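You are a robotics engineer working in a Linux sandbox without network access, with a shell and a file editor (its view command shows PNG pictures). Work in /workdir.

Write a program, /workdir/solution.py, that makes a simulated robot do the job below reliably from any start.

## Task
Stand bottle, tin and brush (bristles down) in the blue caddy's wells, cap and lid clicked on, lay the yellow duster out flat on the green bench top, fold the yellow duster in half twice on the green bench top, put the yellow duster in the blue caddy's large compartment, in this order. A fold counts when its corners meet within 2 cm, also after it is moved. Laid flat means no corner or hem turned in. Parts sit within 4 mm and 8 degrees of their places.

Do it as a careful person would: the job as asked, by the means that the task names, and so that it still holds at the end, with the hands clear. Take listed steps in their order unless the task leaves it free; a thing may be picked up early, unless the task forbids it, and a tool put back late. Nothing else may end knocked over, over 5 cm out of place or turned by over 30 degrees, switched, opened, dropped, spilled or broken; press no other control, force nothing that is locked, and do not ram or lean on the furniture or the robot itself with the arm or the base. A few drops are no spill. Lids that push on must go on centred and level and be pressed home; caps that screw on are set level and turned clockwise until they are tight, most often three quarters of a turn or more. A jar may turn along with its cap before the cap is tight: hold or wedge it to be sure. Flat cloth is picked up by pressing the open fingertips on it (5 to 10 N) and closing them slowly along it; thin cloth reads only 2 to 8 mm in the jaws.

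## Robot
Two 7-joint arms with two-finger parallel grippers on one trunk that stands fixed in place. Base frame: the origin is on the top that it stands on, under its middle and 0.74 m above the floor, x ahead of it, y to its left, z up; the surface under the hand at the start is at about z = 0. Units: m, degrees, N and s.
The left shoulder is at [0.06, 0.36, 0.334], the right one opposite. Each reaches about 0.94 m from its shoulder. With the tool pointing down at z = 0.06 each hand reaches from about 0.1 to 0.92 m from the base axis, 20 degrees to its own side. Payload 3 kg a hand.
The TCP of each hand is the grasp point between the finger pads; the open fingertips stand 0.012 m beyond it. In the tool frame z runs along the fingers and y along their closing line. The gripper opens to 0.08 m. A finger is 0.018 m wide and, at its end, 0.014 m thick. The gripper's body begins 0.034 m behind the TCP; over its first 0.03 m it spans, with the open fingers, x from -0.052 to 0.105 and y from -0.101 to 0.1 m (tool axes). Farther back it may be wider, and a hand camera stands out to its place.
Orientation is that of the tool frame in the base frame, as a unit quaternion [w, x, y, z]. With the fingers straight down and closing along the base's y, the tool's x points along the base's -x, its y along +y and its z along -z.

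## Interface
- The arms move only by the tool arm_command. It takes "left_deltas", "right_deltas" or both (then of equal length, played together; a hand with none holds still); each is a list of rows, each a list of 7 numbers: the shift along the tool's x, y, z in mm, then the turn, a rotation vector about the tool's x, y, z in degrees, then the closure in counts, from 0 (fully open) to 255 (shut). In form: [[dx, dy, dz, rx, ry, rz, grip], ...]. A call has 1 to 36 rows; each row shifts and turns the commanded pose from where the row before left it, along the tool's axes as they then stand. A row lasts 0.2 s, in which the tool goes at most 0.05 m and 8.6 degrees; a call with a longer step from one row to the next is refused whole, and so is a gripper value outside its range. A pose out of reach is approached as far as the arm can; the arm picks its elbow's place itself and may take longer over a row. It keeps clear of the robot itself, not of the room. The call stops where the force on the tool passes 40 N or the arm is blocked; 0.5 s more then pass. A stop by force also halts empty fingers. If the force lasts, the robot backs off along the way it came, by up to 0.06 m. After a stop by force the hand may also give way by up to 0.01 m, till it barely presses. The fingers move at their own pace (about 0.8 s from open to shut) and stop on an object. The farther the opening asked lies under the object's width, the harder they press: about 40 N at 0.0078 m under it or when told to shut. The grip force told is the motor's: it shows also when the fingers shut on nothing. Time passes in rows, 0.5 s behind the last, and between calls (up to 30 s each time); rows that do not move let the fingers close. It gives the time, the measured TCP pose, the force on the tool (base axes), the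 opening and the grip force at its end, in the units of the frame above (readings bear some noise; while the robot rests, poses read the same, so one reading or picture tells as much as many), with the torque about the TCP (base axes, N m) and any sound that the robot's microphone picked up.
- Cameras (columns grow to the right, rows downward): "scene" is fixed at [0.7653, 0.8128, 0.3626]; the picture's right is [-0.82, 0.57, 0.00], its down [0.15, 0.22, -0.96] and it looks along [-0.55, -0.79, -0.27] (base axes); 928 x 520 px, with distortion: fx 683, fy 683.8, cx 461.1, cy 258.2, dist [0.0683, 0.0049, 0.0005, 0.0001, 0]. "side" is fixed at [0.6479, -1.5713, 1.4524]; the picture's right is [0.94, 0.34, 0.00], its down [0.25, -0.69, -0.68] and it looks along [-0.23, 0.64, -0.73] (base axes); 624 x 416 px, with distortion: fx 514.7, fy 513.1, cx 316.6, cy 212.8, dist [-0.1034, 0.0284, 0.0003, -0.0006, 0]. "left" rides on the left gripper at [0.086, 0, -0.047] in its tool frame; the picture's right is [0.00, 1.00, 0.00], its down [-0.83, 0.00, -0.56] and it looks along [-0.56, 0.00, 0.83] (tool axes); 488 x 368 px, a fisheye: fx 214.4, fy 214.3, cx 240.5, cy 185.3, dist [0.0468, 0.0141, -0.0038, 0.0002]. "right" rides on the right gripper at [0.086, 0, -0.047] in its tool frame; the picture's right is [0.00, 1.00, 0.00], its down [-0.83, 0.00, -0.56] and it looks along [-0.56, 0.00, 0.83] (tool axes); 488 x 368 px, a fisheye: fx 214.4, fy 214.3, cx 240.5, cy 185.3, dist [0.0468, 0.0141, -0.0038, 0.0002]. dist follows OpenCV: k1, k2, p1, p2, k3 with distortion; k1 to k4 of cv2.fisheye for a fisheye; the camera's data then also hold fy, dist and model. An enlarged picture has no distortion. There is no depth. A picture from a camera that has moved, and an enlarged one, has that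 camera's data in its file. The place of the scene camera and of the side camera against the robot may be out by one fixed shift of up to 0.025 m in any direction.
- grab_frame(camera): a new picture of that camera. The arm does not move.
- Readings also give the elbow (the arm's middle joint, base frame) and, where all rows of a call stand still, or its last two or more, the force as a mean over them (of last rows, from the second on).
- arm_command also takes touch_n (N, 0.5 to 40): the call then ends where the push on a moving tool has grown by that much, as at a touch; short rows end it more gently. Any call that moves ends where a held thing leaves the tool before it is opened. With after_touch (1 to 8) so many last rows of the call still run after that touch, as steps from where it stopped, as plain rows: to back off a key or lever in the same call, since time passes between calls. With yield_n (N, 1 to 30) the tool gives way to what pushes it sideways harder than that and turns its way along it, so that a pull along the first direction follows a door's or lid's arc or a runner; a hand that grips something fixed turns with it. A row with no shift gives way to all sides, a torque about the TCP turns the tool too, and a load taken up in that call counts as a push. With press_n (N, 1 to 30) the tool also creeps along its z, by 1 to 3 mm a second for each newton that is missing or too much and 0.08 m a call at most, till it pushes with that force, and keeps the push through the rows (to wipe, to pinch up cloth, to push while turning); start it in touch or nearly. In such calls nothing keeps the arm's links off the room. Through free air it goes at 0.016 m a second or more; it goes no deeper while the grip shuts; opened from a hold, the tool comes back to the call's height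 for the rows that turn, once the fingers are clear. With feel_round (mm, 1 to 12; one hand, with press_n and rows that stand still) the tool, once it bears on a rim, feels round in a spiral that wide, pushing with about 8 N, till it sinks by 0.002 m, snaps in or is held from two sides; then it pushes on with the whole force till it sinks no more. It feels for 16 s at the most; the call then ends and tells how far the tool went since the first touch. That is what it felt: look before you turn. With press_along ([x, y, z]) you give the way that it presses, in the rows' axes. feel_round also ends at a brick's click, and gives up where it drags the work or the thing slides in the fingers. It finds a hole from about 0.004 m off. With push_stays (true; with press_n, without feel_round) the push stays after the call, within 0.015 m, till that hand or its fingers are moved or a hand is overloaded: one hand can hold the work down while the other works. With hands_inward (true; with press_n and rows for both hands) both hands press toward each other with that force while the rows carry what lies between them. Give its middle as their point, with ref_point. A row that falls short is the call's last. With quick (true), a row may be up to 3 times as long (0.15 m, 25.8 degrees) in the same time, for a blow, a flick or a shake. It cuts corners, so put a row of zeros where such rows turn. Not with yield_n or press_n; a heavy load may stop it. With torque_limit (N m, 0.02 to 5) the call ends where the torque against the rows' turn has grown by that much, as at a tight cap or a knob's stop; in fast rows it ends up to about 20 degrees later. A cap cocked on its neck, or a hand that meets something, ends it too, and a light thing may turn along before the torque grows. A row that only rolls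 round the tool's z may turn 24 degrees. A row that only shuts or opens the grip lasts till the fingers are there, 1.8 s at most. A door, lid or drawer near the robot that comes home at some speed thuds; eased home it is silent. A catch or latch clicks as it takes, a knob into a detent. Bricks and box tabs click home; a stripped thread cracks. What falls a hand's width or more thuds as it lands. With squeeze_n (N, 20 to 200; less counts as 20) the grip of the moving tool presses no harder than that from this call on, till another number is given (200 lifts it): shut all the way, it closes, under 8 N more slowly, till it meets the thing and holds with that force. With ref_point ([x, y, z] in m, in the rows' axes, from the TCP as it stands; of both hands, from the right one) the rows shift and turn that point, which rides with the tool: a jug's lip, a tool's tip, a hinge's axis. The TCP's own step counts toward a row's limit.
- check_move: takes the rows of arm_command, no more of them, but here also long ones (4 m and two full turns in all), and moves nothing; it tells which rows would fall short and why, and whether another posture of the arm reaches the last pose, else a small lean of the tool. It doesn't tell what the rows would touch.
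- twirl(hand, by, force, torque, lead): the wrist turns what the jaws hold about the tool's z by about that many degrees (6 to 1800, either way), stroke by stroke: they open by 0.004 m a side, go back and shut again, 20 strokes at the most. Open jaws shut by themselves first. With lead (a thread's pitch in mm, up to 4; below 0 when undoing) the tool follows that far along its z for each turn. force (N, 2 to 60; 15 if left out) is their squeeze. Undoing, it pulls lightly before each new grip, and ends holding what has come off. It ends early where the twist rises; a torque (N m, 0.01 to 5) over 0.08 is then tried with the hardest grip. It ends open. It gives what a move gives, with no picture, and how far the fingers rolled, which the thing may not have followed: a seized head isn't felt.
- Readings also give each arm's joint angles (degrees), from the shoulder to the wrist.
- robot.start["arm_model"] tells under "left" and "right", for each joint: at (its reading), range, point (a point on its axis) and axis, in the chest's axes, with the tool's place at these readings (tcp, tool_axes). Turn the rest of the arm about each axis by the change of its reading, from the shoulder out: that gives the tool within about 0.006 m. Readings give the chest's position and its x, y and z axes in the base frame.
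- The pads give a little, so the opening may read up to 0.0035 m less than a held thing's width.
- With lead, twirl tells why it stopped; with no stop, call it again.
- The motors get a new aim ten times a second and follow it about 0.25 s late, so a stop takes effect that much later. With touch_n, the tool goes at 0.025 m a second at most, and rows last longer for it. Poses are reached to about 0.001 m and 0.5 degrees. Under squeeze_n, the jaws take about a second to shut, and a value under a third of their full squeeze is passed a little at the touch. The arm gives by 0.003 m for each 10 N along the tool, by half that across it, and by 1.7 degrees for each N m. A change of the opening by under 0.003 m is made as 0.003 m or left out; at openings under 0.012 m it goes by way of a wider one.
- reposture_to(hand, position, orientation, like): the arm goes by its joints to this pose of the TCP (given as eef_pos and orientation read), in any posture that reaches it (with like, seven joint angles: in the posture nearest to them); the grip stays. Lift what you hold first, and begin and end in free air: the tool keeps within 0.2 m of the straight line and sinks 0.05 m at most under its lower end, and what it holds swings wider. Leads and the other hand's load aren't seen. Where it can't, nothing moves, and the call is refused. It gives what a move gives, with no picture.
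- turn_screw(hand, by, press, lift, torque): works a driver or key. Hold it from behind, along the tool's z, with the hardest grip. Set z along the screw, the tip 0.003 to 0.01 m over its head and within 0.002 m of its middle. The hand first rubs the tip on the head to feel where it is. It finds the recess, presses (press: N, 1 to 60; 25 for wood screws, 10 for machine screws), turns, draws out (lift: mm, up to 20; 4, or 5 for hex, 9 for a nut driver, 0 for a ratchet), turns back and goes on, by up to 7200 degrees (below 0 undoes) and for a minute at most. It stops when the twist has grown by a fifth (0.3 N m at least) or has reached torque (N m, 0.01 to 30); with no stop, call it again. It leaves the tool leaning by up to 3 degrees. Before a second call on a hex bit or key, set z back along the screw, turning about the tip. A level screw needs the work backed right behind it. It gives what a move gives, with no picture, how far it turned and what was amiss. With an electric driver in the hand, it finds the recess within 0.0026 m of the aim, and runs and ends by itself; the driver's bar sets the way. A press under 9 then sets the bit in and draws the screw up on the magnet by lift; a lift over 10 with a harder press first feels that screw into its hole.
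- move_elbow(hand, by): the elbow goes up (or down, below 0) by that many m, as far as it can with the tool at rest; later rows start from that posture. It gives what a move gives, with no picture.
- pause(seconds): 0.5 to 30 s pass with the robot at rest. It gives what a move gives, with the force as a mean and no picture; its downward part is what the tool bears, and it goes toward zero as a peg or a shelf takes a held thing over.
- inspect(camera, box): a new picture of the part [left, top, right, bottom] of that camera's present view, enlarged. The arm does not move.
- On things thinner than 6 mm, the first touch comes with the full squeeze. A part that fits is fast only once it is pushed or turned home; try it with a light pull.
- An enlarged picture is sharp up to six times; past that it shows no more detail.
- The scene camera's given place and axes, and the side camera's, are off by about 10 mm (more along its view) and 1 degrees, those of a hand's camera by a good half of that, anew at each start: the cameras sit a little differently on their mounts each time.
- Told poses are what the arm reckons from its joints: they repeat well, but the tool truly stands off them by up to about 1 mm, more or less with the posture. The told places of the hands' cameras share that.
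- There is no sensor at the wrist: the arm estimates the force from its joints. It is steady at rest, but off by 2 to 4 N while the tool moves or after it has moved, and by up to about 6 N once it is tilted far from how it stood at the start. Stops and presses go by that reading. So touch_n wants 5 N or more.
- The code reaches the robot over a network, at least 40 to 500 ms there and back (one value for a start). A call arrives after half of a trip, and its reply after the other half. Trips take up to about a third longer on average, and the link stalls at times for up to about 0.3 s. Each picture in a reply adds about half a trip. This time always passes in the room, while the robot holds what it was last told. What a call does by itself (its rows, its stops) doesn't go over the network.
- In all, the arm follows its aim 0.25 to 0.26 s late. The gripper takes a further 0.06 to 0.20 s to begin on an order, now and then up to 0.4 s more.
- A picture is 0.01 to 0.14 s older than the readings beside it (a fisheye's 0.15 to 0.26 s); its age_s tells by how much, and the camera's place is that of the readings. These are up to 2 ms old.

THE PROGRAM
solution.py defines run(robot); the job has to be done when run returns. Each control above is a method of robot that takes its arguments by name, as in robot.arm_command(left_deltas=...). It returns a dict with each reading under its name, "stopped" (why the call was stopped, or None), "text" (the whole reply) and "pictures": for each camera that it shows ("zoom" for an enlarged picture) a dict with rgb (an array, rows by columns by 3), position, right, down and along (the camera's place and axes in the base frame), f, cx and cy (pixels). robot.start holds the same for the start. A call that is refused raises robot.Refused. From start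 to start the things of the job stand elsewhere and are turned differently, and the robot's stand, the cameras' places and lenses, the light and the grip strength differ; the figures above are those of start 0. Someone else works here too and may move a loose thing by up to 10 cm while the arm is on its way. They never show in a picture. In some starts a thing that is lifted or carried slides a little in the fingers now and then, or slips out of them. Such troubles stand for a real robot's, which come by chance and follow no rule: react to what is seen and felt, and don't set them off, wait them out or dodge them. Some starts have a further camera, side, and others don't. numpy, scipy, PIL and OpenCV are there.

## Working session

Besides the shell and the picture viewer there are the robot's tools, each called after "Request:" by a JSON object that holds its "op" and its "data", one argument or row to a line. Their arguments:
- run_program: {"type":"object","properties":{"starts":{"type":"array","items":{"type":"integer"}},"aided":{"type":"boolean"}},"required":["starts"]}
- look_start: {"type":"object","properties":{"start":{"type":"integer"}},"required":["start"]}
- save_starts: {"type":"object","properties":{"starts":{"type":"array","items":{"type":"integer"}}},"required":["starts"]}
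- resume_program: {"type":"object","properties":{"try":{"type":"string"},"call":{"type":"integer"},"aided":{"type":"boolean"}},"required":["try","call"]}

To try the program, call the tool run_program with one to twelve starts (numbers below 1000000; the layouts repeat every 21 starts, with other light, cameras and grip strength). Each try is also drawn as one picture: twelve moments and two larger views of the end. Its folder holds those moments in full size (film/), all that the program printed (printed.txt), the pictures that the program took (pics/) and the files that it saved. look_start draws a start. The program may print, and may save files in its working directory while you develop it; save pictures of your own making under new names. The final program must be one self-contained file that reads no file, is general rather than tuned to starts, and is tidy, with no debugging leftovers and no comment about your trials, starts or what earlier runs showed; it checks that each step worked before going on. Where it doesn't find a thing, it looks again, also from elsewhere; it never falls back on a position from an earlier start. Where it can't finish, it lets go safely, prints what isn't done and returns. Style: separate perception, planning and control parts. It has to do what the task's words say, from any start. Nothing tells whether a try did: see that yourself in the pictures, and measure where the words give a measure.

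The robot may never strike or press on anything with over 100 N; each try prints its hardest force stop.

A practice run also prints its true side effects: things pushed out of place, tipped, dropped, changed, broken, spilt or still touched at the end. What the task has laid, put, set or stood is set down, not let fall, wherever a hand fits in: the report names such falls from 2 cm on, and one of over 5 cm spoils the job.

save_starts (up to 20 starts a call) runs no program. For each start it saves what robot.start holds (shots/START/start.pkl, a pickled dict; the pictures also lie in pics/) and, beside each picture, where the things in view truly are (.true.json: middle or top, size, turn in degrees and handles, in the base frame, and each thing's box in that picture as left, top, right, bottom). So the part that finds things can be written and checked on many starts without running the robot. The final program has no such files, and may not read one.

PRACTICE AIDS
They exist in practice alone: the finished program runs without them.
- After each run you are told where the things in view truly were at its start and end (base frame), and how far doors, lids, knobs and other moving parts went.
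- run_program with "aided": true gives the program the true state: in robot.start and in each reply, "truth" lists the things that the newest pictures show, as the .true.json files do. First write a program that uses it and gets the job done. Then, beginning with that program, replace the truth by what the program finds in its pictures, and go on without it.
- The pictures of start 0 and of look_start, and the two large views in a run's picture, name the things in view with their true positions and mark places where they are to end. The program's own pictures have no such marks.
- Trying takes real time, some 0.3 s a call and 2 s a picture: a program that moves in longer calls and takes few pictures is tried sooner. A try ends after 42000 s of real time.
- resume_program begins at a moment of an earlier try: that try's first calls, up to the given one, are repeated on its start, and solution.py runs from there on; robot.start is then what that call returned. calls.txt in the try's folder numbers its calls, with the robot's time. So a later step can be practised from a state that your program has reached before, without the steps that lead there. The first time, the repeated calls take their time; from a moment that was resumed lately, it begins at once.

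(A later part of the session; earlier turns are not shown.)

```bash
cd /workdir && wc -l src/*.py && cat src/f_fold.py
```

```text
  175 src/a_common.py
  499 src/b_see.py
  497 src/c_plan.py
  159 src/d_control.py
  309 src/e_job.py
  187 src/f_fold.py
   15 src/g_run.py
 1841 total
class Folder:
    """Lays the duster out, folds it twice and puts it in the caddy."""
    ASIDE = Pose(0.10, 0.54, 0.22, -35)

    def __init__(self, station):
        self.station, self.arms, self.eye, self.scene = station, station.arms, station.eye, station.scene
        self.lays = plan_lays(self.scene.caddy)
        self.picture, self.outline, self.led = None, None, np.zeros(2)

    # ---- looking

    def stand_back(self, near):
        """Takes the left hand aside and the right hand's camera over a point, with both elbows up."""
        poses = {'left': self.ASIDE, 'right': self.eye.over(*near, 0.40, min(135, self.scene.easy_yaw(np.append(near, 0))))}
        paths = {}
        for hand, pose in poses.items():
            here = self.arms.pose(hand)
            paths[hand] = [here if here.z > 0.1 else here.shifted(*-0.03 * heading(here.yaw)).but(z=0.12), pose]
        arrived = self.arms.move(paths, FAST, rest=2)
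        for hand, pose in poses.items():
            if not (arrived and self.arms.stands_easy(hand)):
                self.arms.swing_out(hand, pose, 10)

    def look(self, z=0.002, near=None):
        """Sights the duster from above.  Returns the four sides that fit it best."""
        if near is None:
            near = self.lays.spot if self.outline is None else middle_of(self.outline)
        for attempt in range(3):
            self.stand_back(near)
            pictures = chain([self.eye.look()], self.station.lookouts())
            self.outline = next((outline for outline in (duster_outline(picture, z) for picture in pictures)
                                 if outline is not None), None)
            if self.outline is None:
                break
            middle = middle_of(self.outline)
            if length(middle - near) < 0.10 or attempt == 2:
                self.picture = self.eye.zoom(np.append(middle, z), length(self.outline - middle).max() + 0.015)
                close = duster_outline(self.picture, z)
                self.outline = self.outline if close is None else close
                return fit_quad(self.outline)
            near = middle
        raise Stuck('the duster was not found')

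    # ---- the moves that the steps are made of

    def approach(self, grips):
        """The hands' paths to just above their grips, each coming from its own side."""
        return {hand: [grip.shifted(*-0.05 * heading(grip.yaw)).but(z=0.14), grip.but(z=0.06)]
                for hand, grip in grips.items()}

    def reach(self, grips):
        """Brings the hands over their grips; False if they can't get there or the duster has moved."""
        return (grips is not None and self.arms.move(self.approach(grips), FAST, rest=1)
                and not duster_is_gone(self.eye.look(), self.outline))

    def take(self, grips, force=7, **options):
        """Pinches the duster; where that fails the hands are drawn clear again."""
        return self.reach(grips) and (self.arms.move(grips, GENTLE) and self.arms.pinch(list(grips), force, **options)
                                      or self.let_go(list(grips)))

    def held(self, hands):
        return {hand: self.arms.pose(hand) for hand in hands}

    def let_go(self, hands):
        """Opens the jaws a little and draws the hands back along their fingers."""
        poses = {hand: self.arms.pose(hand).but(gap=0.034) for hand in hands}
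        self.arms.move({hand: [pose, pose.shifted(*-0.045 * pose.axes[:, 2])] for hand, pose in poses.items()}, GENTLE)
        return False

    def lay_down(self, hands, spacing, lay):
        """Hangs the held cloth, lays it along the bench and lets go.  False if it slipped on the way."""
        up, down = laying_paths(self.scene, self.held(hands), spacing, lay)
        rising, sinking = (BRISK, STEADY) if lay.profile is WHOLE else (STEADY, GENTLE)
        whole = self.arms.move(up, rising, rest=2) and self.arms.move(down, sinking)
        if not whole:
            self.set_down(hands)
        whole = whole and self.arms.bear(hands)
        self.let_go(hands)
        self.led = heading(lay.way)
        return whole

    def set_down(self, hands):
        """Lowers whatever the hands still hold, drawing it out across the middle of the work space."""
        poses = self.held(hands)
        middle, spot = np.mean([pose.point for pose in poses.values()], axis=0), self.lays.spot
        shift = spot + (0, min(0.4 * middle[2], 0.12) * np.sign(spot[1] - middle[1])) - middle[:2]
        self.arms.move({hand: pose.shifted(*shift).but(z=0.03) for hand, pose in poses.items()}, STEADY)

    def slide(self, strokes):
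        """Presses shut fingertips on the cloth and shifts each by its stroke."""
        paths = self.approach({hand: tip for hand, (tip, _) in strokes.items()})
        if self.arms.move(paths, FAST, rest=1):
            for hand, (tip, stroke) in strokes.items():
                drawn = [tip.shifted(*share * stroke, -0.0042) for share in (0, 0, 0.25, 0.5, 0.75, 1, 1)]
                paths[hand] = [tip.shifted(dz=0.003), *drawn, drawn[-1].but(z=0.04)]
            self.arms.move(paths, STEADY)

    # ---- the steps

    def spread(self, lay, misses):
        """Hangs the duster by two corners and lays it down; after a miss, by other corners."""
        options = list(spreading_grips(self.scene, self.outline, self.led))
        for grips, spacing in options[misses % len(options):]:
            if self.arms.can_move({hand: path + [grips[hand]] for hand, path in self.approach(grips).items()}):
                return self.take(grips) and self.lay_down(list(grips), spacing, lay)
        return False

    def lay_out(self):
        """Spreads the duster till it lies flat and square.  Returns its sides."""
        spreads, misses, strokes = 0, 0, 1
        for _ in range(18):
            quad = self.look()
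            handy = lies_handy(quad, self.lays.spot)
            if handy and strokes == 0 and is_spread(quad):
                self.slide(smoothing_strokes(self.scene, quad, self.led))
                strokes += 1
            elif handy and is_flat(quad):
                if abs(skew(quad)) < 0.007 or strokes > 3:
                    return quad
                self.slide(squaring_strokes(self.scene, quad))
                strokes += 1
            elif self.spread(self.lays.spreads[spreads % 2], misses // 2):
                spreads, misses, strokes = spreads + 1, 0, 0
            else:
                misses += 1
        raise Stuck('the duster could not be laid flat')

    def fold_once(self, quad):
        """Lifts the duster by the middles of two hems, so that it hangs in half, and lays it down."""
        return self.take(crease_grips(self.scene, quad, self.lays.fold.way)) and self.lay_down(HANDS, None, self.lays.fold)

    def fold_again(self):
        """Carries one end of the once folded duster over to the other."""
        for _ in range(3):
            quad = self.look(0.004)
            if not is_folded(quad, 1):
                break
            near, far = np.array(side_toward(quad, 0)), np.array(side_toward(quad, 180)[::-1])
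            along = unit((far - near).sum(axis=0))
            if not self.take(end_grips(self.scene, self.outline, near, along), 9, sweep=along, holds=(FOUR_LAYERS, 0.0)):
                continue
            held, far_end = self.held(HANDS), strip_end(self.outline, far, along)
            if not self.lift_end(held, folding_paths(held, far_end), along):
                continue
            outline = duster_outline(self.eye.zoom(np.append(far.mean(axis=0), 0.003), 0.11), 0.003)
            paths = folding_paths(held, far_end if outline is None else strip_end(outline, far, along))
            whole = self.arms.move({hand: path[-2:] for hand, path in paths.items()}, STEADY) and self.arms.bear(HANDS)
            self.arms.move({hand: ironing_path(pose, along) for hand, pose in self.held(HANDS).items()}, GENTLE)
            return whole
        return False

    def lift_end(self, held, paths, along):
        """Takes the gathered end most of the way over, or lays it back if a layer stays behind."""
        lifted = self.arms.move({hand: path[:2] for hand, path in paths.items()}, GENTLE, rest=2)
        behind = paths['right'][1].point[:2] - 0.03 * along
        if lifted and self.arms.bear(HANDS) and not cloth_lies_at(self.eye.look(), behind, 0.012):
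            if self.arms.move({hand: path[2:-2] for hand, path in paths.items()}, STEADY, rest=2):
                return True
        self.arms.move({hand: pose.shifted(*-0.01 * along).but(z=0.025) for hand, pose in held.items()}, GENTLE)
        self.arms.move({hand: ironing_path(pose, -along) for hand, pose in self.held(HANDS).items()}, GENTLE)
        return False

    def stow(self):
        """Draws the twice folded duster into the caddy by its last crease."""
        quad = self.look(0.009)
        for _ in range(3):
            self.station.update_caddy(self.eye.look())
            stowed = in_compartment(self.outline, self.scene.caddy)
            if not is_folded(quad, 2) or stagger(self.picture, self.outline, quad) > (0.016 if stowed else 0.014):
                break
            if stowed:
                return True
            grips, inward = bundle_grip(self.scene, self.outline, quad)
            if self.take(grips, 8, sweep=inward, holds=(EIGHT_LAYERS, FOUR_LAYERS)):
                self.arms.move({'right': stowing_path(self.arms.pose('right'), self.scene.caddy)}, GENTLE)
                self.let_go(['right'])
                quad = self.look(0.012, self.scene.caddy.carry([*COMPARTMENT, 0])[:2])
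            else:
                quad = self.look(0.009)
        return False

    def put_away(self):
        self.arms.swing_out('left', self.ASIDE, 10)
        for _ in range(6):
            if self.fold_once(self.lay_out()) and self.fold_again() and self.stow():
                return
        raise Stuck('the duster could not be folded and put in the caddy')
```

```bash
cd /workdir && cat src/c_plan.py
```

```text
# ======================================================================================
# Planning
# ======================================================================================

def underside(x, y, z, step=0.006):
    """Points that fill a level rectangle."""
    xs, ys = (np.linspace(*span, int((span[1] - span[0]) / step) + 2) for span in (x, y))
    return np.array([(a, b, z) for a in xs for b in ys])


HAND_BODY = np.vstack([underside((-0.026, 0.026), (-0.101, 0.101), -0.036),
                       underside((-0.033, 0.033), (-0.101, 0.101), -0.075, 0.02),
                       underside((-0.052, -0.026), (-0.02, 0.02), -0.034),
                       underside((-0.052, -0.05), (-0.02, 0.02), -0.07),
                       underside((0.072, 0.105), (-0.014, 0.014), -0.036),
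                       underside((-0.05, 0.05), (-0.05, 0.05), -0.13, 0.025)])
FINGER = np.vstack([underside((-0.009, 0.009), (0.0, 0.014), 0.012), underside((-0.011, 0.011), (0.014, 0.026), -0.02)])


def hand_points(pose):
    finger = FINGER + [0, pose.gap / 2, 0]
    return pose.point + np.vstack([HAND_BODY, finger, finger * [1, -1, 1]]) @ pose.axes.T


class Relief:
    """A height map of the things on the bench, each grown sideways by a margin."""
    CELL = 0.002
    CORNER = np.array([BENCH[0] - 0.2, BENCH[2] - 0.2])

    def __init__(self, solids, margin):
        self.heights = np.zeros((600, 800), np.float32)
        levels = [(z, points[points[:, 2] > z - 0.002]) for points in solids for z in np.unique(points[:, 2].round(3))]
        for z, points in sorted(levels, key=lambda level: level[0]):
            outline = cv2.convexHull(self.cells(points).astype(np.int32))
            cv2.fillConvexPoly(self.heights, outline, float(z))
            cv2.polylines(self.heights, [outline], True, float(z), int(2 * margin / self.CELL) + 1)

    def cells(self, points):
        return np.clip(np.round((points[:, :2] - self.CORNER) / self.CELL).astype(int), 0, (799, 599))

    def room(self, points):
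        """By how much points could sink before one of them meets something."""
        column, row = self.cells(points).T
        return (points[:, 2] - self.heights[row, column]).min()


class Scene:
    """What was last seen on the bench."""

    def __init__(self, shoulders):
        self.shoulders, self.shoulder = shoulders, shoulders['right']
        self.columns = [(point[:2], 0.07) for point in shoulders.values()] + [(np.zeros(2), 0.05)]
        self.caddy, self.duster, self.parts = None, None, {}

    def relief(self, margin, without=None, hollow=False):
        solids = [place.carry(PARTS[name].hull) for name, place in self.parts.items() if name != without]
        solids += [self.caddy.carry(piece) for piece in (CADDY_PIECES if hollow else [corners(*CADDY_HALF, CADDY_RIM)])]
        solids += [] if self.duster is None else [self.duster]
        return Relief(solids, margin)

    def camera_is_clear(self, pose):
        """Whether the hand's camera keeps off the arms' bases and the post between them."""
        camera = (pose.point + pose.axes @ (0.09, 0, -0.05))[:2]
        return all(length(camera - middle) > radius + 0.02 for middle, radius in self.columns)

    def crowding(self, point, hand):
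        """By how much a hand is too near to the robot's own parts, or to the bench's edge."""
        gaps = [length(hand[::4, :2] - middle).min() - radius - 0.015 for middle, radius in self.columns]
        gaps += [length((point - self.shoulder)[:2]) - 0.31, 0.0 if on_bench(point, 0.05) else -0.05]
        return -sum(min(gap, 0.0) for gap in gaps)

    def easy_yaw(self, point):
        """The middle of the right hand's range of yaw at a point."""
        return wrap(bearing(point - self.shoulder), 60) + 45


Hold = namedtuple('Hold', 'shift axes')     # a held part's frame in the hand's
PLAY = 0.016                                # by how much the jaws open wider than a part
RIGHTING = 45                               # the most that the hand leans to stand a part up


def hold_of(pose, place):
    return Hold((place.point - pose.point) @ pose.axes, pose.axes.T @ place.axes)


def held_points(name, hold, pose):
    return pose.point + (hold.shift + PARTS[name].hull @ hold.axes.T) @ pose.axes.T


def tip_drop(pitch):
    """How far the fingertips reach below the grasp point."""
    return 0.012 * np.cos(np.radians(pitch)) + 0.009 * abs(np.sin(np.radians(pitch)))


def grasp_of(name, place, yaw, pitch):
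    """The pose, with about that yaw, that takes an upright part."""
    part = PARTS[name]
    yaw = wrap(place.yaw, yaw, 180) if name == 'brush' else yaw
    return Pose(place.u, place.v, place.z + part.grip, yaw, pitch, 0, part.width + PLAY)


def grasps(name, scene):
    """Poses that take a part, the best first."""
    return filter(scene.camera_is_clear, (upright_grasps if scene.parts[name].upright else askew_grasps)(name, scene))


def upright_grasps(name, scene):
    """Poses that take an upright part without touching its neighbours, the easiest first."""
    place, relief = scene.parts[name], scene.relief(0.003, name)
    turns = (0, 90, -90) if name == 'brush' else (0, -25, 25, -55, 55, -85, 85, -115, -150)
    poses = dict.fromkeys(grasp_of(name, place, scene.easy_yaw(place.point) + turn_by, pitch)
                          for turn_by in turns for pitch in (-15, -21, 0, 15))
    return (pose for pose in poses if relief.room(hand_points(pose)) > 0.0)


def bite(name, line):
    """How jaws that close along a line, given in a part's own axes, meet the part: how far they
    are from square to it, its width between them, and the heights at which they can take it."""
    part, (x, y, z) = PARTS[name], np.abs(line)
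    if name == 'brush':
        ways = [(x, 0.070, (0.025,)), (y, part.width, (0.025,)), (z, part.height, (0.017,))]
    elif name == 'bottle':
        ways = [(np.hypot(x, y), part.width, (part.grip, 0.035))]
    else:
        ways = [(np.hypot(x, y), part.width, (0.7 * part.height, 0.3 * part.height)), (z, part.height, (part.height / 2,))]
    square, width, heights = max(ways)
    return np.degrees(np.arccos(min(square, 1.0))), width, heights


def askew_grasps(name, scene):
    """Poses that take a part however it leans or lies.  The best have the jaws square to it, as deep
    as the things around it let them go, and the hand leaning over its top, ready to stand it up."""
    place, easy = scene.parts[name], scene.easy_yaw(scene.parts[name].point)
    for_fingers, for_body = scene.relief(0.001, name, hollow=True), scene.relief(0.003, hollow=True)

    def options(yaw):
        for pitch, roll in product((-15, 0, 15, 30, RIGHTING), (0, -15, 15, -30, 30)):
            pose = Pose(0.0, 0.0, 0.0, yaw, pitch, roll)
            slant, width, heights = bite(name, pose.axes[:, 1] @ place.axes)
            if slant > (25 if width < 0.06 else 8):
                continue
            pose = pose.but(gap=width + PLAY)
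            cost = slant / 3 + abs(roll) / 15 + abs(yaw - easy) / 90 + max(angle_between(-pose.axes[:, 2], place.up), 15) / 6
            body, fingers = np.split(hand_points(pose), [len(HAND_BODY)])
            for height, aside, back in product(heights, (0.0, -0.005, 0.005), (0.0, 0.004, 0.008)):
                point = place.carry([0, 0, height]) + pose.axes @ (aside, 0, -back)
                room = min(for_body.room(body + point) - 0.002, for_fingers.room(fingers + point) - 0.001, 0.0)
                yield cost + 250 * (abs(aside) + back) + 0.3 * heights.index(height) - 3000 * room, pose.shifted(*point)

    best = (min(options(easy + turn_by), default=None) for turn_by in range(-150, 151, 10))
    return [pose for _, pose in sorted(filter(None, best))]


def setting_of(name, hold, target, *attitude):
    """The pose with this yaw, pitch and roll that rests a held part at a target, with the jaws shut."""
    pose = Pose(0.0, 0.0, 0.0, *attitude, 0.0)
    return pose.shifted(*(target.point - pose.axes @ hold.shift)[:2], target.z - held_points(name, hold, pose)[:, 2].min())


def body_points(pose):
    return pose.point + HAND_BODY @ pose.axes.T


def resting_lean(name, hold, target):
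    """The hand's pitch and roll at which a part that is held askew, once let go, comes to rest
    as the target leans, or else standing, lying or upside down, whichever is first in reach."""
    tilts = {lean: angle_between(Pose(0, 0, 0, 0, *lean).axes @ hold.axes[:, 2], UP)
             for lean in product(range(-RIGHTING, RIGHTING + 1, 3), (0, -30, 30))
             if body_points(setting_of(name, hold, target, 0, *lean))[:, 2].min() > 0.005}
    tipping = bearing((PARTS[name].height, PARTS[name].width))
    for goal, slack in ((0, 0.8 * tipping), (90, 0.6 * (90 - tipping)), (180, 0)) if target.upright else ((target.tilt, 0),):
        lean = min(tilts, key=lambda lean: abs(tilts[lean] - goal) + abs(lean[0]) / 30 + 0.7 * abs(lean[1]))
        if abs(tilts[lean] - goal) < slack:
            break
    return lean


def settings(name, scene, grasp, target):
    """Poses that set a part, taken at `grasp`, down at a target; those with room for the hand and with the
    least turning first.  A part that has to be laid down is laid so that the hand can stand it up next."""
    place, easy, relief = scene.parts[name], scene.easy_yaw(target.point), scene.relief(0.006, name, hollow=True)
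    hold = hold_of(grasp, place)
    lean = (grasp.pitch, 0.0) if place.upright else resting_lean(name, hold, target)
    top = Pose(0, 0, 0, 0, *lean).axes @ hold.axes[:, 2]
    if not target.upright:
        yaws = [wrap(target.yaw - bearing(top), easy)]
    elif name == 'brush' and place.upright:
        yaws = [wrap(grasp.yaw - place.yaw + target.yaw + flip, easy) for flip in (0, 180)]
    else:
        yaws = [grasp.yaw] + [wrap(target.yaw + yaw, easy) for yaw in range(0, 360, 15)]

    def cost(pose):
        poses, turning = [pose], abs(pose.yaw - grasp.yaw)
        if abs(top[2]) < 0.6:
            yaw = wrap(pose.yaw + bearing(top), easy)
            poses.append(Pose(*target.point[:2] + 0.7 * PARTS[name].height * heading(yaw), 0.025, yaw, RIGHTING))
            turning += 3 * max(abs(yaw - easy) - 70, 0)
        return turning - 1e5 * sum(min(0.0, relief.room(body_points(pose)) - 0.009) for pose in poses)

    return sorted((setting_of(name, hold, target, yaw, *lean) for yaw in yaws if abs(yaw - easy) < 140), key=cost)


def carry_route(name, scene, hold, width, start, end):
    """The route that carries a part lowest over the bench while the arm keeps well off the robot."""
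    relief = scene.relief(0.012, name)
    relief.heights[relief.heights > 0] += 0.01
    side = np.cross(UP, unit((end.point - start.point) * [1, 1, 0]))
    share = np.linspace(0, 1, int(length(end.point - start.point) / 0.03) + 4)
    swerves = np.linspace(-0.18, 0.18, 25)
    bends = 6 * (swerves[:, None] - swerves) ** 2 + (np.abs(swerves[:, None] - swerves) > 0.035)
    totals, stations, choices = np.where(np.abs(swerves) < 1e-6, 0.0, 1e3), [], []
    for done in share:
        pose = Pose(0.0, 0.0, 0.0, *(np.interp(done, (0.2, 0.95), ends) for ends in zip(start[3:6], end[3:6])), 0.0)
        hand = hand_points(pose.but(gap=width))
        load = np.vstack([hand, held_points(name, hold, pose)])
        points = (start.point + done * (end.point - start.point) + np.outer(swerves, side)) * [1, 1, 0]
        needs = np.array([0.014 - relief.room(load + point) for point in points])
        costs = needs + [4 * scene.crowding(point, hand + point) for point in points]
        stations.append([pose.but(u=u, v=v, z=z) for (u, v, _), z in zip(points, needs)])
        choices.append((totals + bends).argmin(axis=1))
        totals = costs + ((totals + bends).min(axis=1) if done else totals)
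    lane, route = len(swerves) // 2, []
    for station, choice in zip(stations[::-1], choices[::-1]):
        route.insert(0, station[lane])
        lane = choice[lane]
    needs = np.array([pose.z for pose in route])
    needs[[0, -1]] = np.maximum(needs[[0, -1]], (start.z, end.z))
    apart = np.abs(np.arange(len(needs))[:, None] - np.arange(len(needs)))
    heights = (needs - 0.015 * np.maximum(apart - 1, 0)).max(axis=1)
    return [pose.but(z=z) for pose, z in zip(route, heights)] + [end]


def thumb_on(name, seat, setting):
    """The pose that rests the shut fingertips on the middle of a seated part."""
    tip = setting.axes @ (-0.009 * np.sign(setting.pitch), 0, 0.012)
    return setting.shifted(*seat.carry([0, 0, PARTS[name].height]) - tip - setting.point)


def resting_places(name, scene, grasp, near):
    """Bare spots of the bench with room for the hand all round, the nearest first.  The lid can't
    stand on its edge, so half way through turning it over it is leant against the caddy's wall."""
    if name == 'lid' and 90 < angle_between(-grasp.axes[:, 2], scene.parts[name].up) < 145:
        return [Place(*scene.caddy.carry([-CADDY_HALF[0] - 0.014, COMPARTMENT[1], 0]), scene.caddy.yaw, 113)]
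    relief = scene.relief(0.004, name)
    spots = [np.array([u, v, 0.0]) for u in np.arange(0.1, 0.8, 0.03) for v in np.arange(-0.05, 0.38, 0.03)]
    free = [spot for spot in spots if length((spot - scene.shoulder)[:2]) > 0.33
            and relief.room(spot + lathe((0.02, 0.001), (0.06, 0.001), (0.1, 0.001), (0.125, 0.03))) > 0]
    return [Place(*spot, scene.caddy.yaw) for spot in sorted(free, key=lambda spot: length(spot - near))[:30:10]]


# ---- the duster

# A way to lay held cloth down.  end: where the hands' middle ends;  way: the bearing that they lead it along
# profile: from the hang on, how far short of the end they are, and how high;  lean: how far the fingers point back
Lay = namedtuple('Lay', 'end way profile lean')

WHOLE = ((0.29, 0.33), (0.28, 0.285), (0.235, 0.225), (0.10, 0.08), (0.037, 0.025), (0.0, 0.0165))
HALVED = ((0.245, 0.17), (0.235, 0.156), (0.165, 0.137), (0.115, 0.124), (0.08, 0.104), (0.045, 0.07), (0.02, 0.035), (0.0, 0.027))
Lays = namedtuple('Lays', 'spot spreads fold')
TOWARD_LEFT = heading(135)

# Openings of the jaws that hold so many layers of the duster lightly.
FOUR_LAYERS, EIGHT_LAYERS = 0.0035, 0.009
# The second fold: how much of the strip's end the jaws gather, and the arc (share of the way, height) that they take.
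GATHER = 0.036
ARC = ((0.02, 0.03), (0.11, 0.06), (0.29, 0.095), (0.5, 0.112), (0.72, 0.095), (0.9, 0.055), (1.0, 0.025))
# Stowing: how far short of its end the hand is, how high, and how far its fingers point ahead.  Pointing ahead
# keeps the bend at the jaws as it was in the pinch, so that the top layer is not drawn out.
OVER_WALL = ((0.22, 0.048, 33), (0.135, 0.05, 34), (0.06, 0.05, 29), (0.0, 0.042, 20), (0.0, 0.032, -5))


def plan_lays(caddy):
    """Where the duster is laid at each step: on clear bench beside the caddy, in both hands' reach."""
    spot = np.array([np.clip(caddy.carry(corners(*CADDY_HALF, 0))[:, 0].min() - 0.19, 0.24, 0.32), 0.26])
    crease = np.array([spot[0], np.clip(caddy.carry([*COMPARTMENT, 0])[1] + 0.05, 0.32, 0.385)])
    return Lays(spot, (Lay(spot + (0, 0.135), 90, WHOLE, 0), Lay(spot - (0, 0.135), -90, WHOLE, 0)),
                Lay(crease, 90, HALVED, 25))


def wrist_bend(pose, shoulder):
    """About how far the wrist is bent at a pose on the bench.  A straight wrist misreads forces."""
    away, lean = (pose.point - shoulder)[:2], np.degrees(pose.axes[:2, 2])
    return np.hypot(max(112 * (length(away) - 0.35) - 1.4 * lean @ unit(away), 0), lean @ left_of(unit(away)))


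def hands_are_clear(poses):
    return len(poses) < 2 or cKDTree(hand_points(poses['left'])).query(hand_points(poses['right']))[0].min() > 0.010


def share_out(scene, *poses, hands=('right', 'left')):
    """Gives each pose to the hand on its side, leaning so that the wrists are bent and the hands
    keep apart, with the fingertips just off the cloth.  None if the hands would meet."""
    leans = []
    for hand, pose in zip(hands, sorted(poses, key=lambda pose: pose.point[:2] @ TOWARD_LEFT)):
        yaw = wrap(pose.yaw, 135 if hand == 'right' else -45)
        options = [pose.but(z=pose.z + tip_drop(pitch), yaw=yaw, pitch=pitch) for pitch in (0, 5, -5, 10, -10, 15, -15)]
        leans.append([(abs(option.pitch - 1) + 4 * max(0, 15 - wrist_bend(option, scene.shoulders[hand])), option)
                      for option in options])
    choices = sorted(product(*leans), key=lambda choice: sum(cost for cost, _ in choice))
    return next(filter(hands_are_clear, (dict(zip(hands, [pose for _, pose in choice])) for choice in choices)), None)


def pinch_at(point, facing, gap, z=0.004):
    """A pinch whose jaws close across the direction that the back of the hand faces."""
    return Pose(point[0], point[1], z, bearing(facing), 0.0, 0.0, gap)


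def tip_pinch(tip, toward, straight):
    """A narrow tip is taken across its width; a corner by the hem that leads toward the other hand,
    and a little way along it where that hem runs straight from hand to hand."""
    if tip.angle < 60:
        inward = unit(tip.legs.sum(axis=0))
        return pinch_at(tip.point + 0.015 * inward, inward, 0.06)
    hem, other = sorted(tip.legs, key=lambda leg: -leg @ toward)
    hem, inset = (unit(toward), 0.04) if straight else (hem, 0.013)
    inward = left_of(hem) * np.sign(left_of(hem) @ other)
    return pinch_at(tip.point + inset * hem + 0.012 * inward, hem, 0.05)


def spreading_grips(scene, outline, led):
    """Pinches to hang the duster from, each with the spacing for the hang: first the two ends of a
    straight hem, then two tips that stick out of the heap, and last any one part that sticks out.
    What trailed when the duster was last led along the bench is likelier to be a hem than a crease."""
    middle, options = middle_of(outline), []
    if in_caddy(np.append(middle, 0), scene.caddy):
        yield share_out(scene, pinch_at(middle, heading(scene.caddy.yaw + 90), 0.05, 0.012)), 0.0
    for a, b in combinations(find_tips(outline), 2):
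        span, lead = b.point - a.point, 150 * ((a.point + b.point) / 2 - middle) @ led
        in_line = min((a.legs @ unit(span)).max(), -(b.legs @ unit(span)).min()) > 0.95
        flaw = abs(a.angle - 90) + abs(b.angle - 90)
        if in_line and flaw < 30 and 0.85 < length(span) / DUSTER_SIDE < 1.05:
            options.append((flaw + lead + 0.4 * abs(wrap(bearing(span), 0, 180)), a, b, None))
        elif 0.1 < length(span) < 1.05 * DUSTER_SIDE:
            cost = sum(500 - 1000 * length(tip.point - middle) + 2 * max(0, tip.angle - 92) for tip in (a, b))
            options.append((cost + lead, a, b, 0.25))
    for _, a, b, spacing in sorted(options, key=lambda option: option[0]):
        grips = share_out(scene, *(tip_pinch(tip, other.point - tip.point, spacing is None) for tip, other in ((a, b), (b, a))))
        if grips:
            yield grips, spacing
    for point in (outline[np.argmax(length(outline - middle))], outline[np.argmax(outline[:, 0])]):
        inward = unit(middle - point)
        yield share_out(scene, pinch_at(point + 0.02 * inward, inward, 0.06)), 0.0


def is_spread(quad):
    """Whether the duster lies open, though a hem may stand up or a corner be turned in."""
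    return quad.sides.min() > 0.84 * DUSTER_SIDE and quad.dent < 0.02


def is_flat(quad):
    return quad.sides.min() > 0.953 * DUSTER_SIDE and quad.dent < 0.008


def lies_handy(quad, spot):
    """Whether the duster lies near a spot and about square to the bench."""
    return length(quad.corners.mean(axis=0) - spot) < 0.08 and abs(bearing(quad.corners[1] - quad.corners[0])) < 15


def is_folded(quad, times):
    """Whether the outline is that of the duster folded in half so many times, with no layer sticking out."""
    shares = np.array([1.0 if times == 1 else 0.5, 0.5] * 2)
    excess = quad.sides - shares * DUSTER_SIDE
    return quad.dent < 0.015 and excess.min() > -0.02 and (excess < (0.014, 0.007) * 2).all()


def in_compartment(outline, caddy):
    inside = (outline - caddy.point[:2]) @ caddy.axes[:2, :2] - COMPARTMENT
    return (np.abs(inside).max(axis=0) < COMPARTMENT_HALF).all()


def skew(quad):
    """By how much the first diagonal is longer than the second."""
    return length(quad.corners[2] - quad.corners[0]) - length(quad.corners[3] - quad.corners[1])


def corner_strokes(scene, quad, strokes):
    """For each hand, where its shut fingertips rest on one of the given corners, and that corner's stroke."""
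    plan = {}
    for corner, stroke in strokes.items():
        outward = unit(quad.corners[corner] - quad.corners[corner - 2])
        hand, point = 'left' if outward[0] < 0 else 'right', quad.corners[corner] - 0.035 * outward
        away, pitch = point - scene.shoulders[hand][:2], 5 if hand == 'left' else 15
        plan[hand] = Pose(*point, 0.004 + tip_drop(pitch), bearing(away), pitch, 0, 0.0), stroke
    return plan


def smoothing_strokes(scene, quad, led):
    """Strokes that draw the duster away from the hem that it was led by, so that this hem unrolls."""
    room = BENCH[3] + 0.005 - quad.corners[:, 1].max() if led[1] < 0 else np.inf
    stroke = -led * min(0.018 + DUSTER_SIDE - quad.sides.min(), 0.06, max(room, 0.01))
    return corner_strokes(scene, quad, {corner: stroke for corner in np.argsort(quad.corners @ led)[:2]})


def squaring_strokes(scene, quad):
    """Strokes that stretch the shorter diagonal."""
    stretch = 0.001 + 0.45 * abs(skew(quad))
    return corner_strokes(scene, quad, {corner: stretch * unit(quad.corners[corner] - quad.corners[corner - 2])
                                        for corner in ((1, 3) if skew(quad) > 0 else (0, 2))})


def crease_grips(scene, quad, way):
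    """Pinches at the middles of two opposite hems, which hang the duster folded in half.  The half that
    is laid underneath takes the longer way round the fold, so they are shifted toward the other half."""
    a, b = (np.mean(side_toward(quad, way + side), axis=0) - 0.003 * heading(way) for side in (-90, 90))
    along = unit(b - a)
    return share_out(scene, pinch_at(a + 0.021 * along, along, 0.04), pinch_at(b - 0.021 * along, -along, 0.04))


def edge_pinch(edge, inward, facing, depth, z):
    """A pinch with one finger on the cloth and the other, tilted down to the bench, just beside its edge."""
    gap = depth + 0.006
    pinch = pinch_at(edge + (depth - gap / 2) * inward, facing, gap, z)
    return pinch.but(roll=-2.7 * np.sign(left_of(facing) @ inward))


def strip_end(outline, ends, outward):
    """The two points of the once folded duster's end that lie just inside its hems and its crease,
    given about where the corners of that end are."""
    points = []
    for corner, side, inset in zip(ends, (-1, 1), (0.020, 0.014)):
        near = outline[length(outline - corner) < max(0.04, 0.025 + length(outline - corner).min())]
        across = side * unit(ends[1] - ends[0])
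        line = corner + (((near - corner) @ across).max() - inset) * across
        points.append(crossing(near, line, outward)[1])
    return np.array(points)


def end_grips(scene, outline, ends, along):
    """Pinches that gather both layers at the end of the once folded duster."""
    hems, crease = strip_end(outline, ends, -along)
    return share_out(scene, edge_pinch(hems, along, -left_of(along), GATHER, 0.006),
                     edge_pinch(crease, along, left_of(along), GATHER, 0.006))


def folding_paths(held, far_end):
    """The hands' arcs that bring the gathered end down on the far one.  It is led a little past,
    since the upper half falls back when the folded duster is drawn along."""
    across = unit(far_end[1] - far_end[0])
    span = (held['left'].point - held['right'].point)[:2]
    first = far_end[0] - (GATHER - 0.007) * left_of(across)
    goals, swing = {'right': first, 'left': first + length(span) * across}, bearing(across) - bearing(span)
    return {hand: [pose.shifted(*share * (goals[hand] - pose.point[:2])).but(
                z=z, yaw=pose.yaw + share * swing, roll=(1 - share) * pose.roll) for share, z in ARC]
            for hand, pose in held.items()}


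def ironing_path(pose, along):
    """From where a hand set the gathered end down: it opens to give the pleat room, then strokes and presses it flat."""
    opening = [pose.shifted(*gap / 2 * along).but(gap=gap) for gap in (0.015, 0.03, 0.045)]
    behind, on_end = (pose.shifted(*way * along).but(gap=0.0, z=tip_drop(pose.pitch)) for way in (-0.015, GATHER - 0.012))
    return [*opening, opening[-1].but(z=0.06), behind.but(z=0.06), behind.but(z=0.06), behind.shifted(dz=0.012),
            on_end.shifted(dz=0.011), *[on_end.shifted(dz=0.0025)] * 10, on_end.but(z=0.06)]


def bundle_grip(scene, outline, quad):
    """A pinch that gathers the twice folded duster's last crease, far from the loose corners, and the way that it sweeps."""
    hems, closed = side_toward(quad, 0)
    inward = left_of(unit(closed - hems))
    edge, _ = crossing(outline, closed - 0.034 * unit(closed - hems), inward)
    return share_out(scene, edge_pinch(edge, inward, closed - hems, 0.032, 0.009)), inward


def stowing_path(held, caddy):
    """Draws the folded duster over the caddy's wall, keeping its loose corners on the ground as long as may be."""
    way, end = heading(caddy.yaw), caddy.carry([COMPARTMENT[0] + 0.060, COMPARTMENT[1] + 0.032, 0])[:2]
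    to_go, yaw = (end - held.point[:2]) @ way, np.clip(held.yaw, caddy.yaw + 84, caddy.yaw + 92)
    rest = [Pose(*(end - short * way), z, yaw, 5, roll, held.gap) for short, z, roll in OVER_WALL if short < max(to_go - 0.01, 0.14)]
    first = held.shifted(*0.006 * way).but(z=0.026, roll=12)
    return [first, first.shifted(*(rest[0].point - first.point) / 3).but(z=0.034, roll=24), *rest]


def laying_paths(scene, held, spacing, lay):
    """The hands' paths up to the hang, and from there down to where the cloth lies."""
    across = wrap(lay.way + 90, 135, 180)
    points = np.array([held[hand].point[:2] for hand in held])
    span = held['left'].point - held['right'].point if len(held) == 2 else np.zeros(2)
    before = np.array([*points.mean(axis=0), wrap(bearing(span), 135), length(span[:2])])
    after = np.array([*(lay.end - lay.profile[0][0] * heading(lay.way)), across,
                      before[3] + 0.003 if spacing is None else spacing])
    up, down = {}, {}
    for hand, pose in held.items():
        side, yaw = (0.5, across - 180) if hand == 'left' else (-0.5, across)
        pitch, roll = pose.pitch, lay.lean * np.sin(np.radians(lay.way - yaw))
        if lay.profile is WHOLE:
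            last = pinch_at(lay.end + side * after[3] * heading(across), heading(yaw), 0.0)
            pitch = share_out(scene, last, hands=[hand])[hand].pitch
        up[hand] = [pose.but(z=0.06)]
        for done in (0.25, 0.5, 0.75, 1.0):
            u, v, angle, apart = before + done * (after - before)
            up[hand].append(Pose(*(np.array([u, v]) + side * apart * heading(angle)),
                                 np.interp(done, (0, 0.5), (0.06, lay.profile[0][1])), pose.yaw + done * (yaw - pose.yaw),
                                 *[np.interp(done, (0.25, 1), ends) for ends in ((pose.pitch, pitch), (0, roll))], 0.0))
        down[hand] = [up[hand][-1].shifted(*(lay.profile[0][0] - short) * heading(lay.way)).but(z=z)
                      for short, z in lay.profile[1:]]
    return up, down
```

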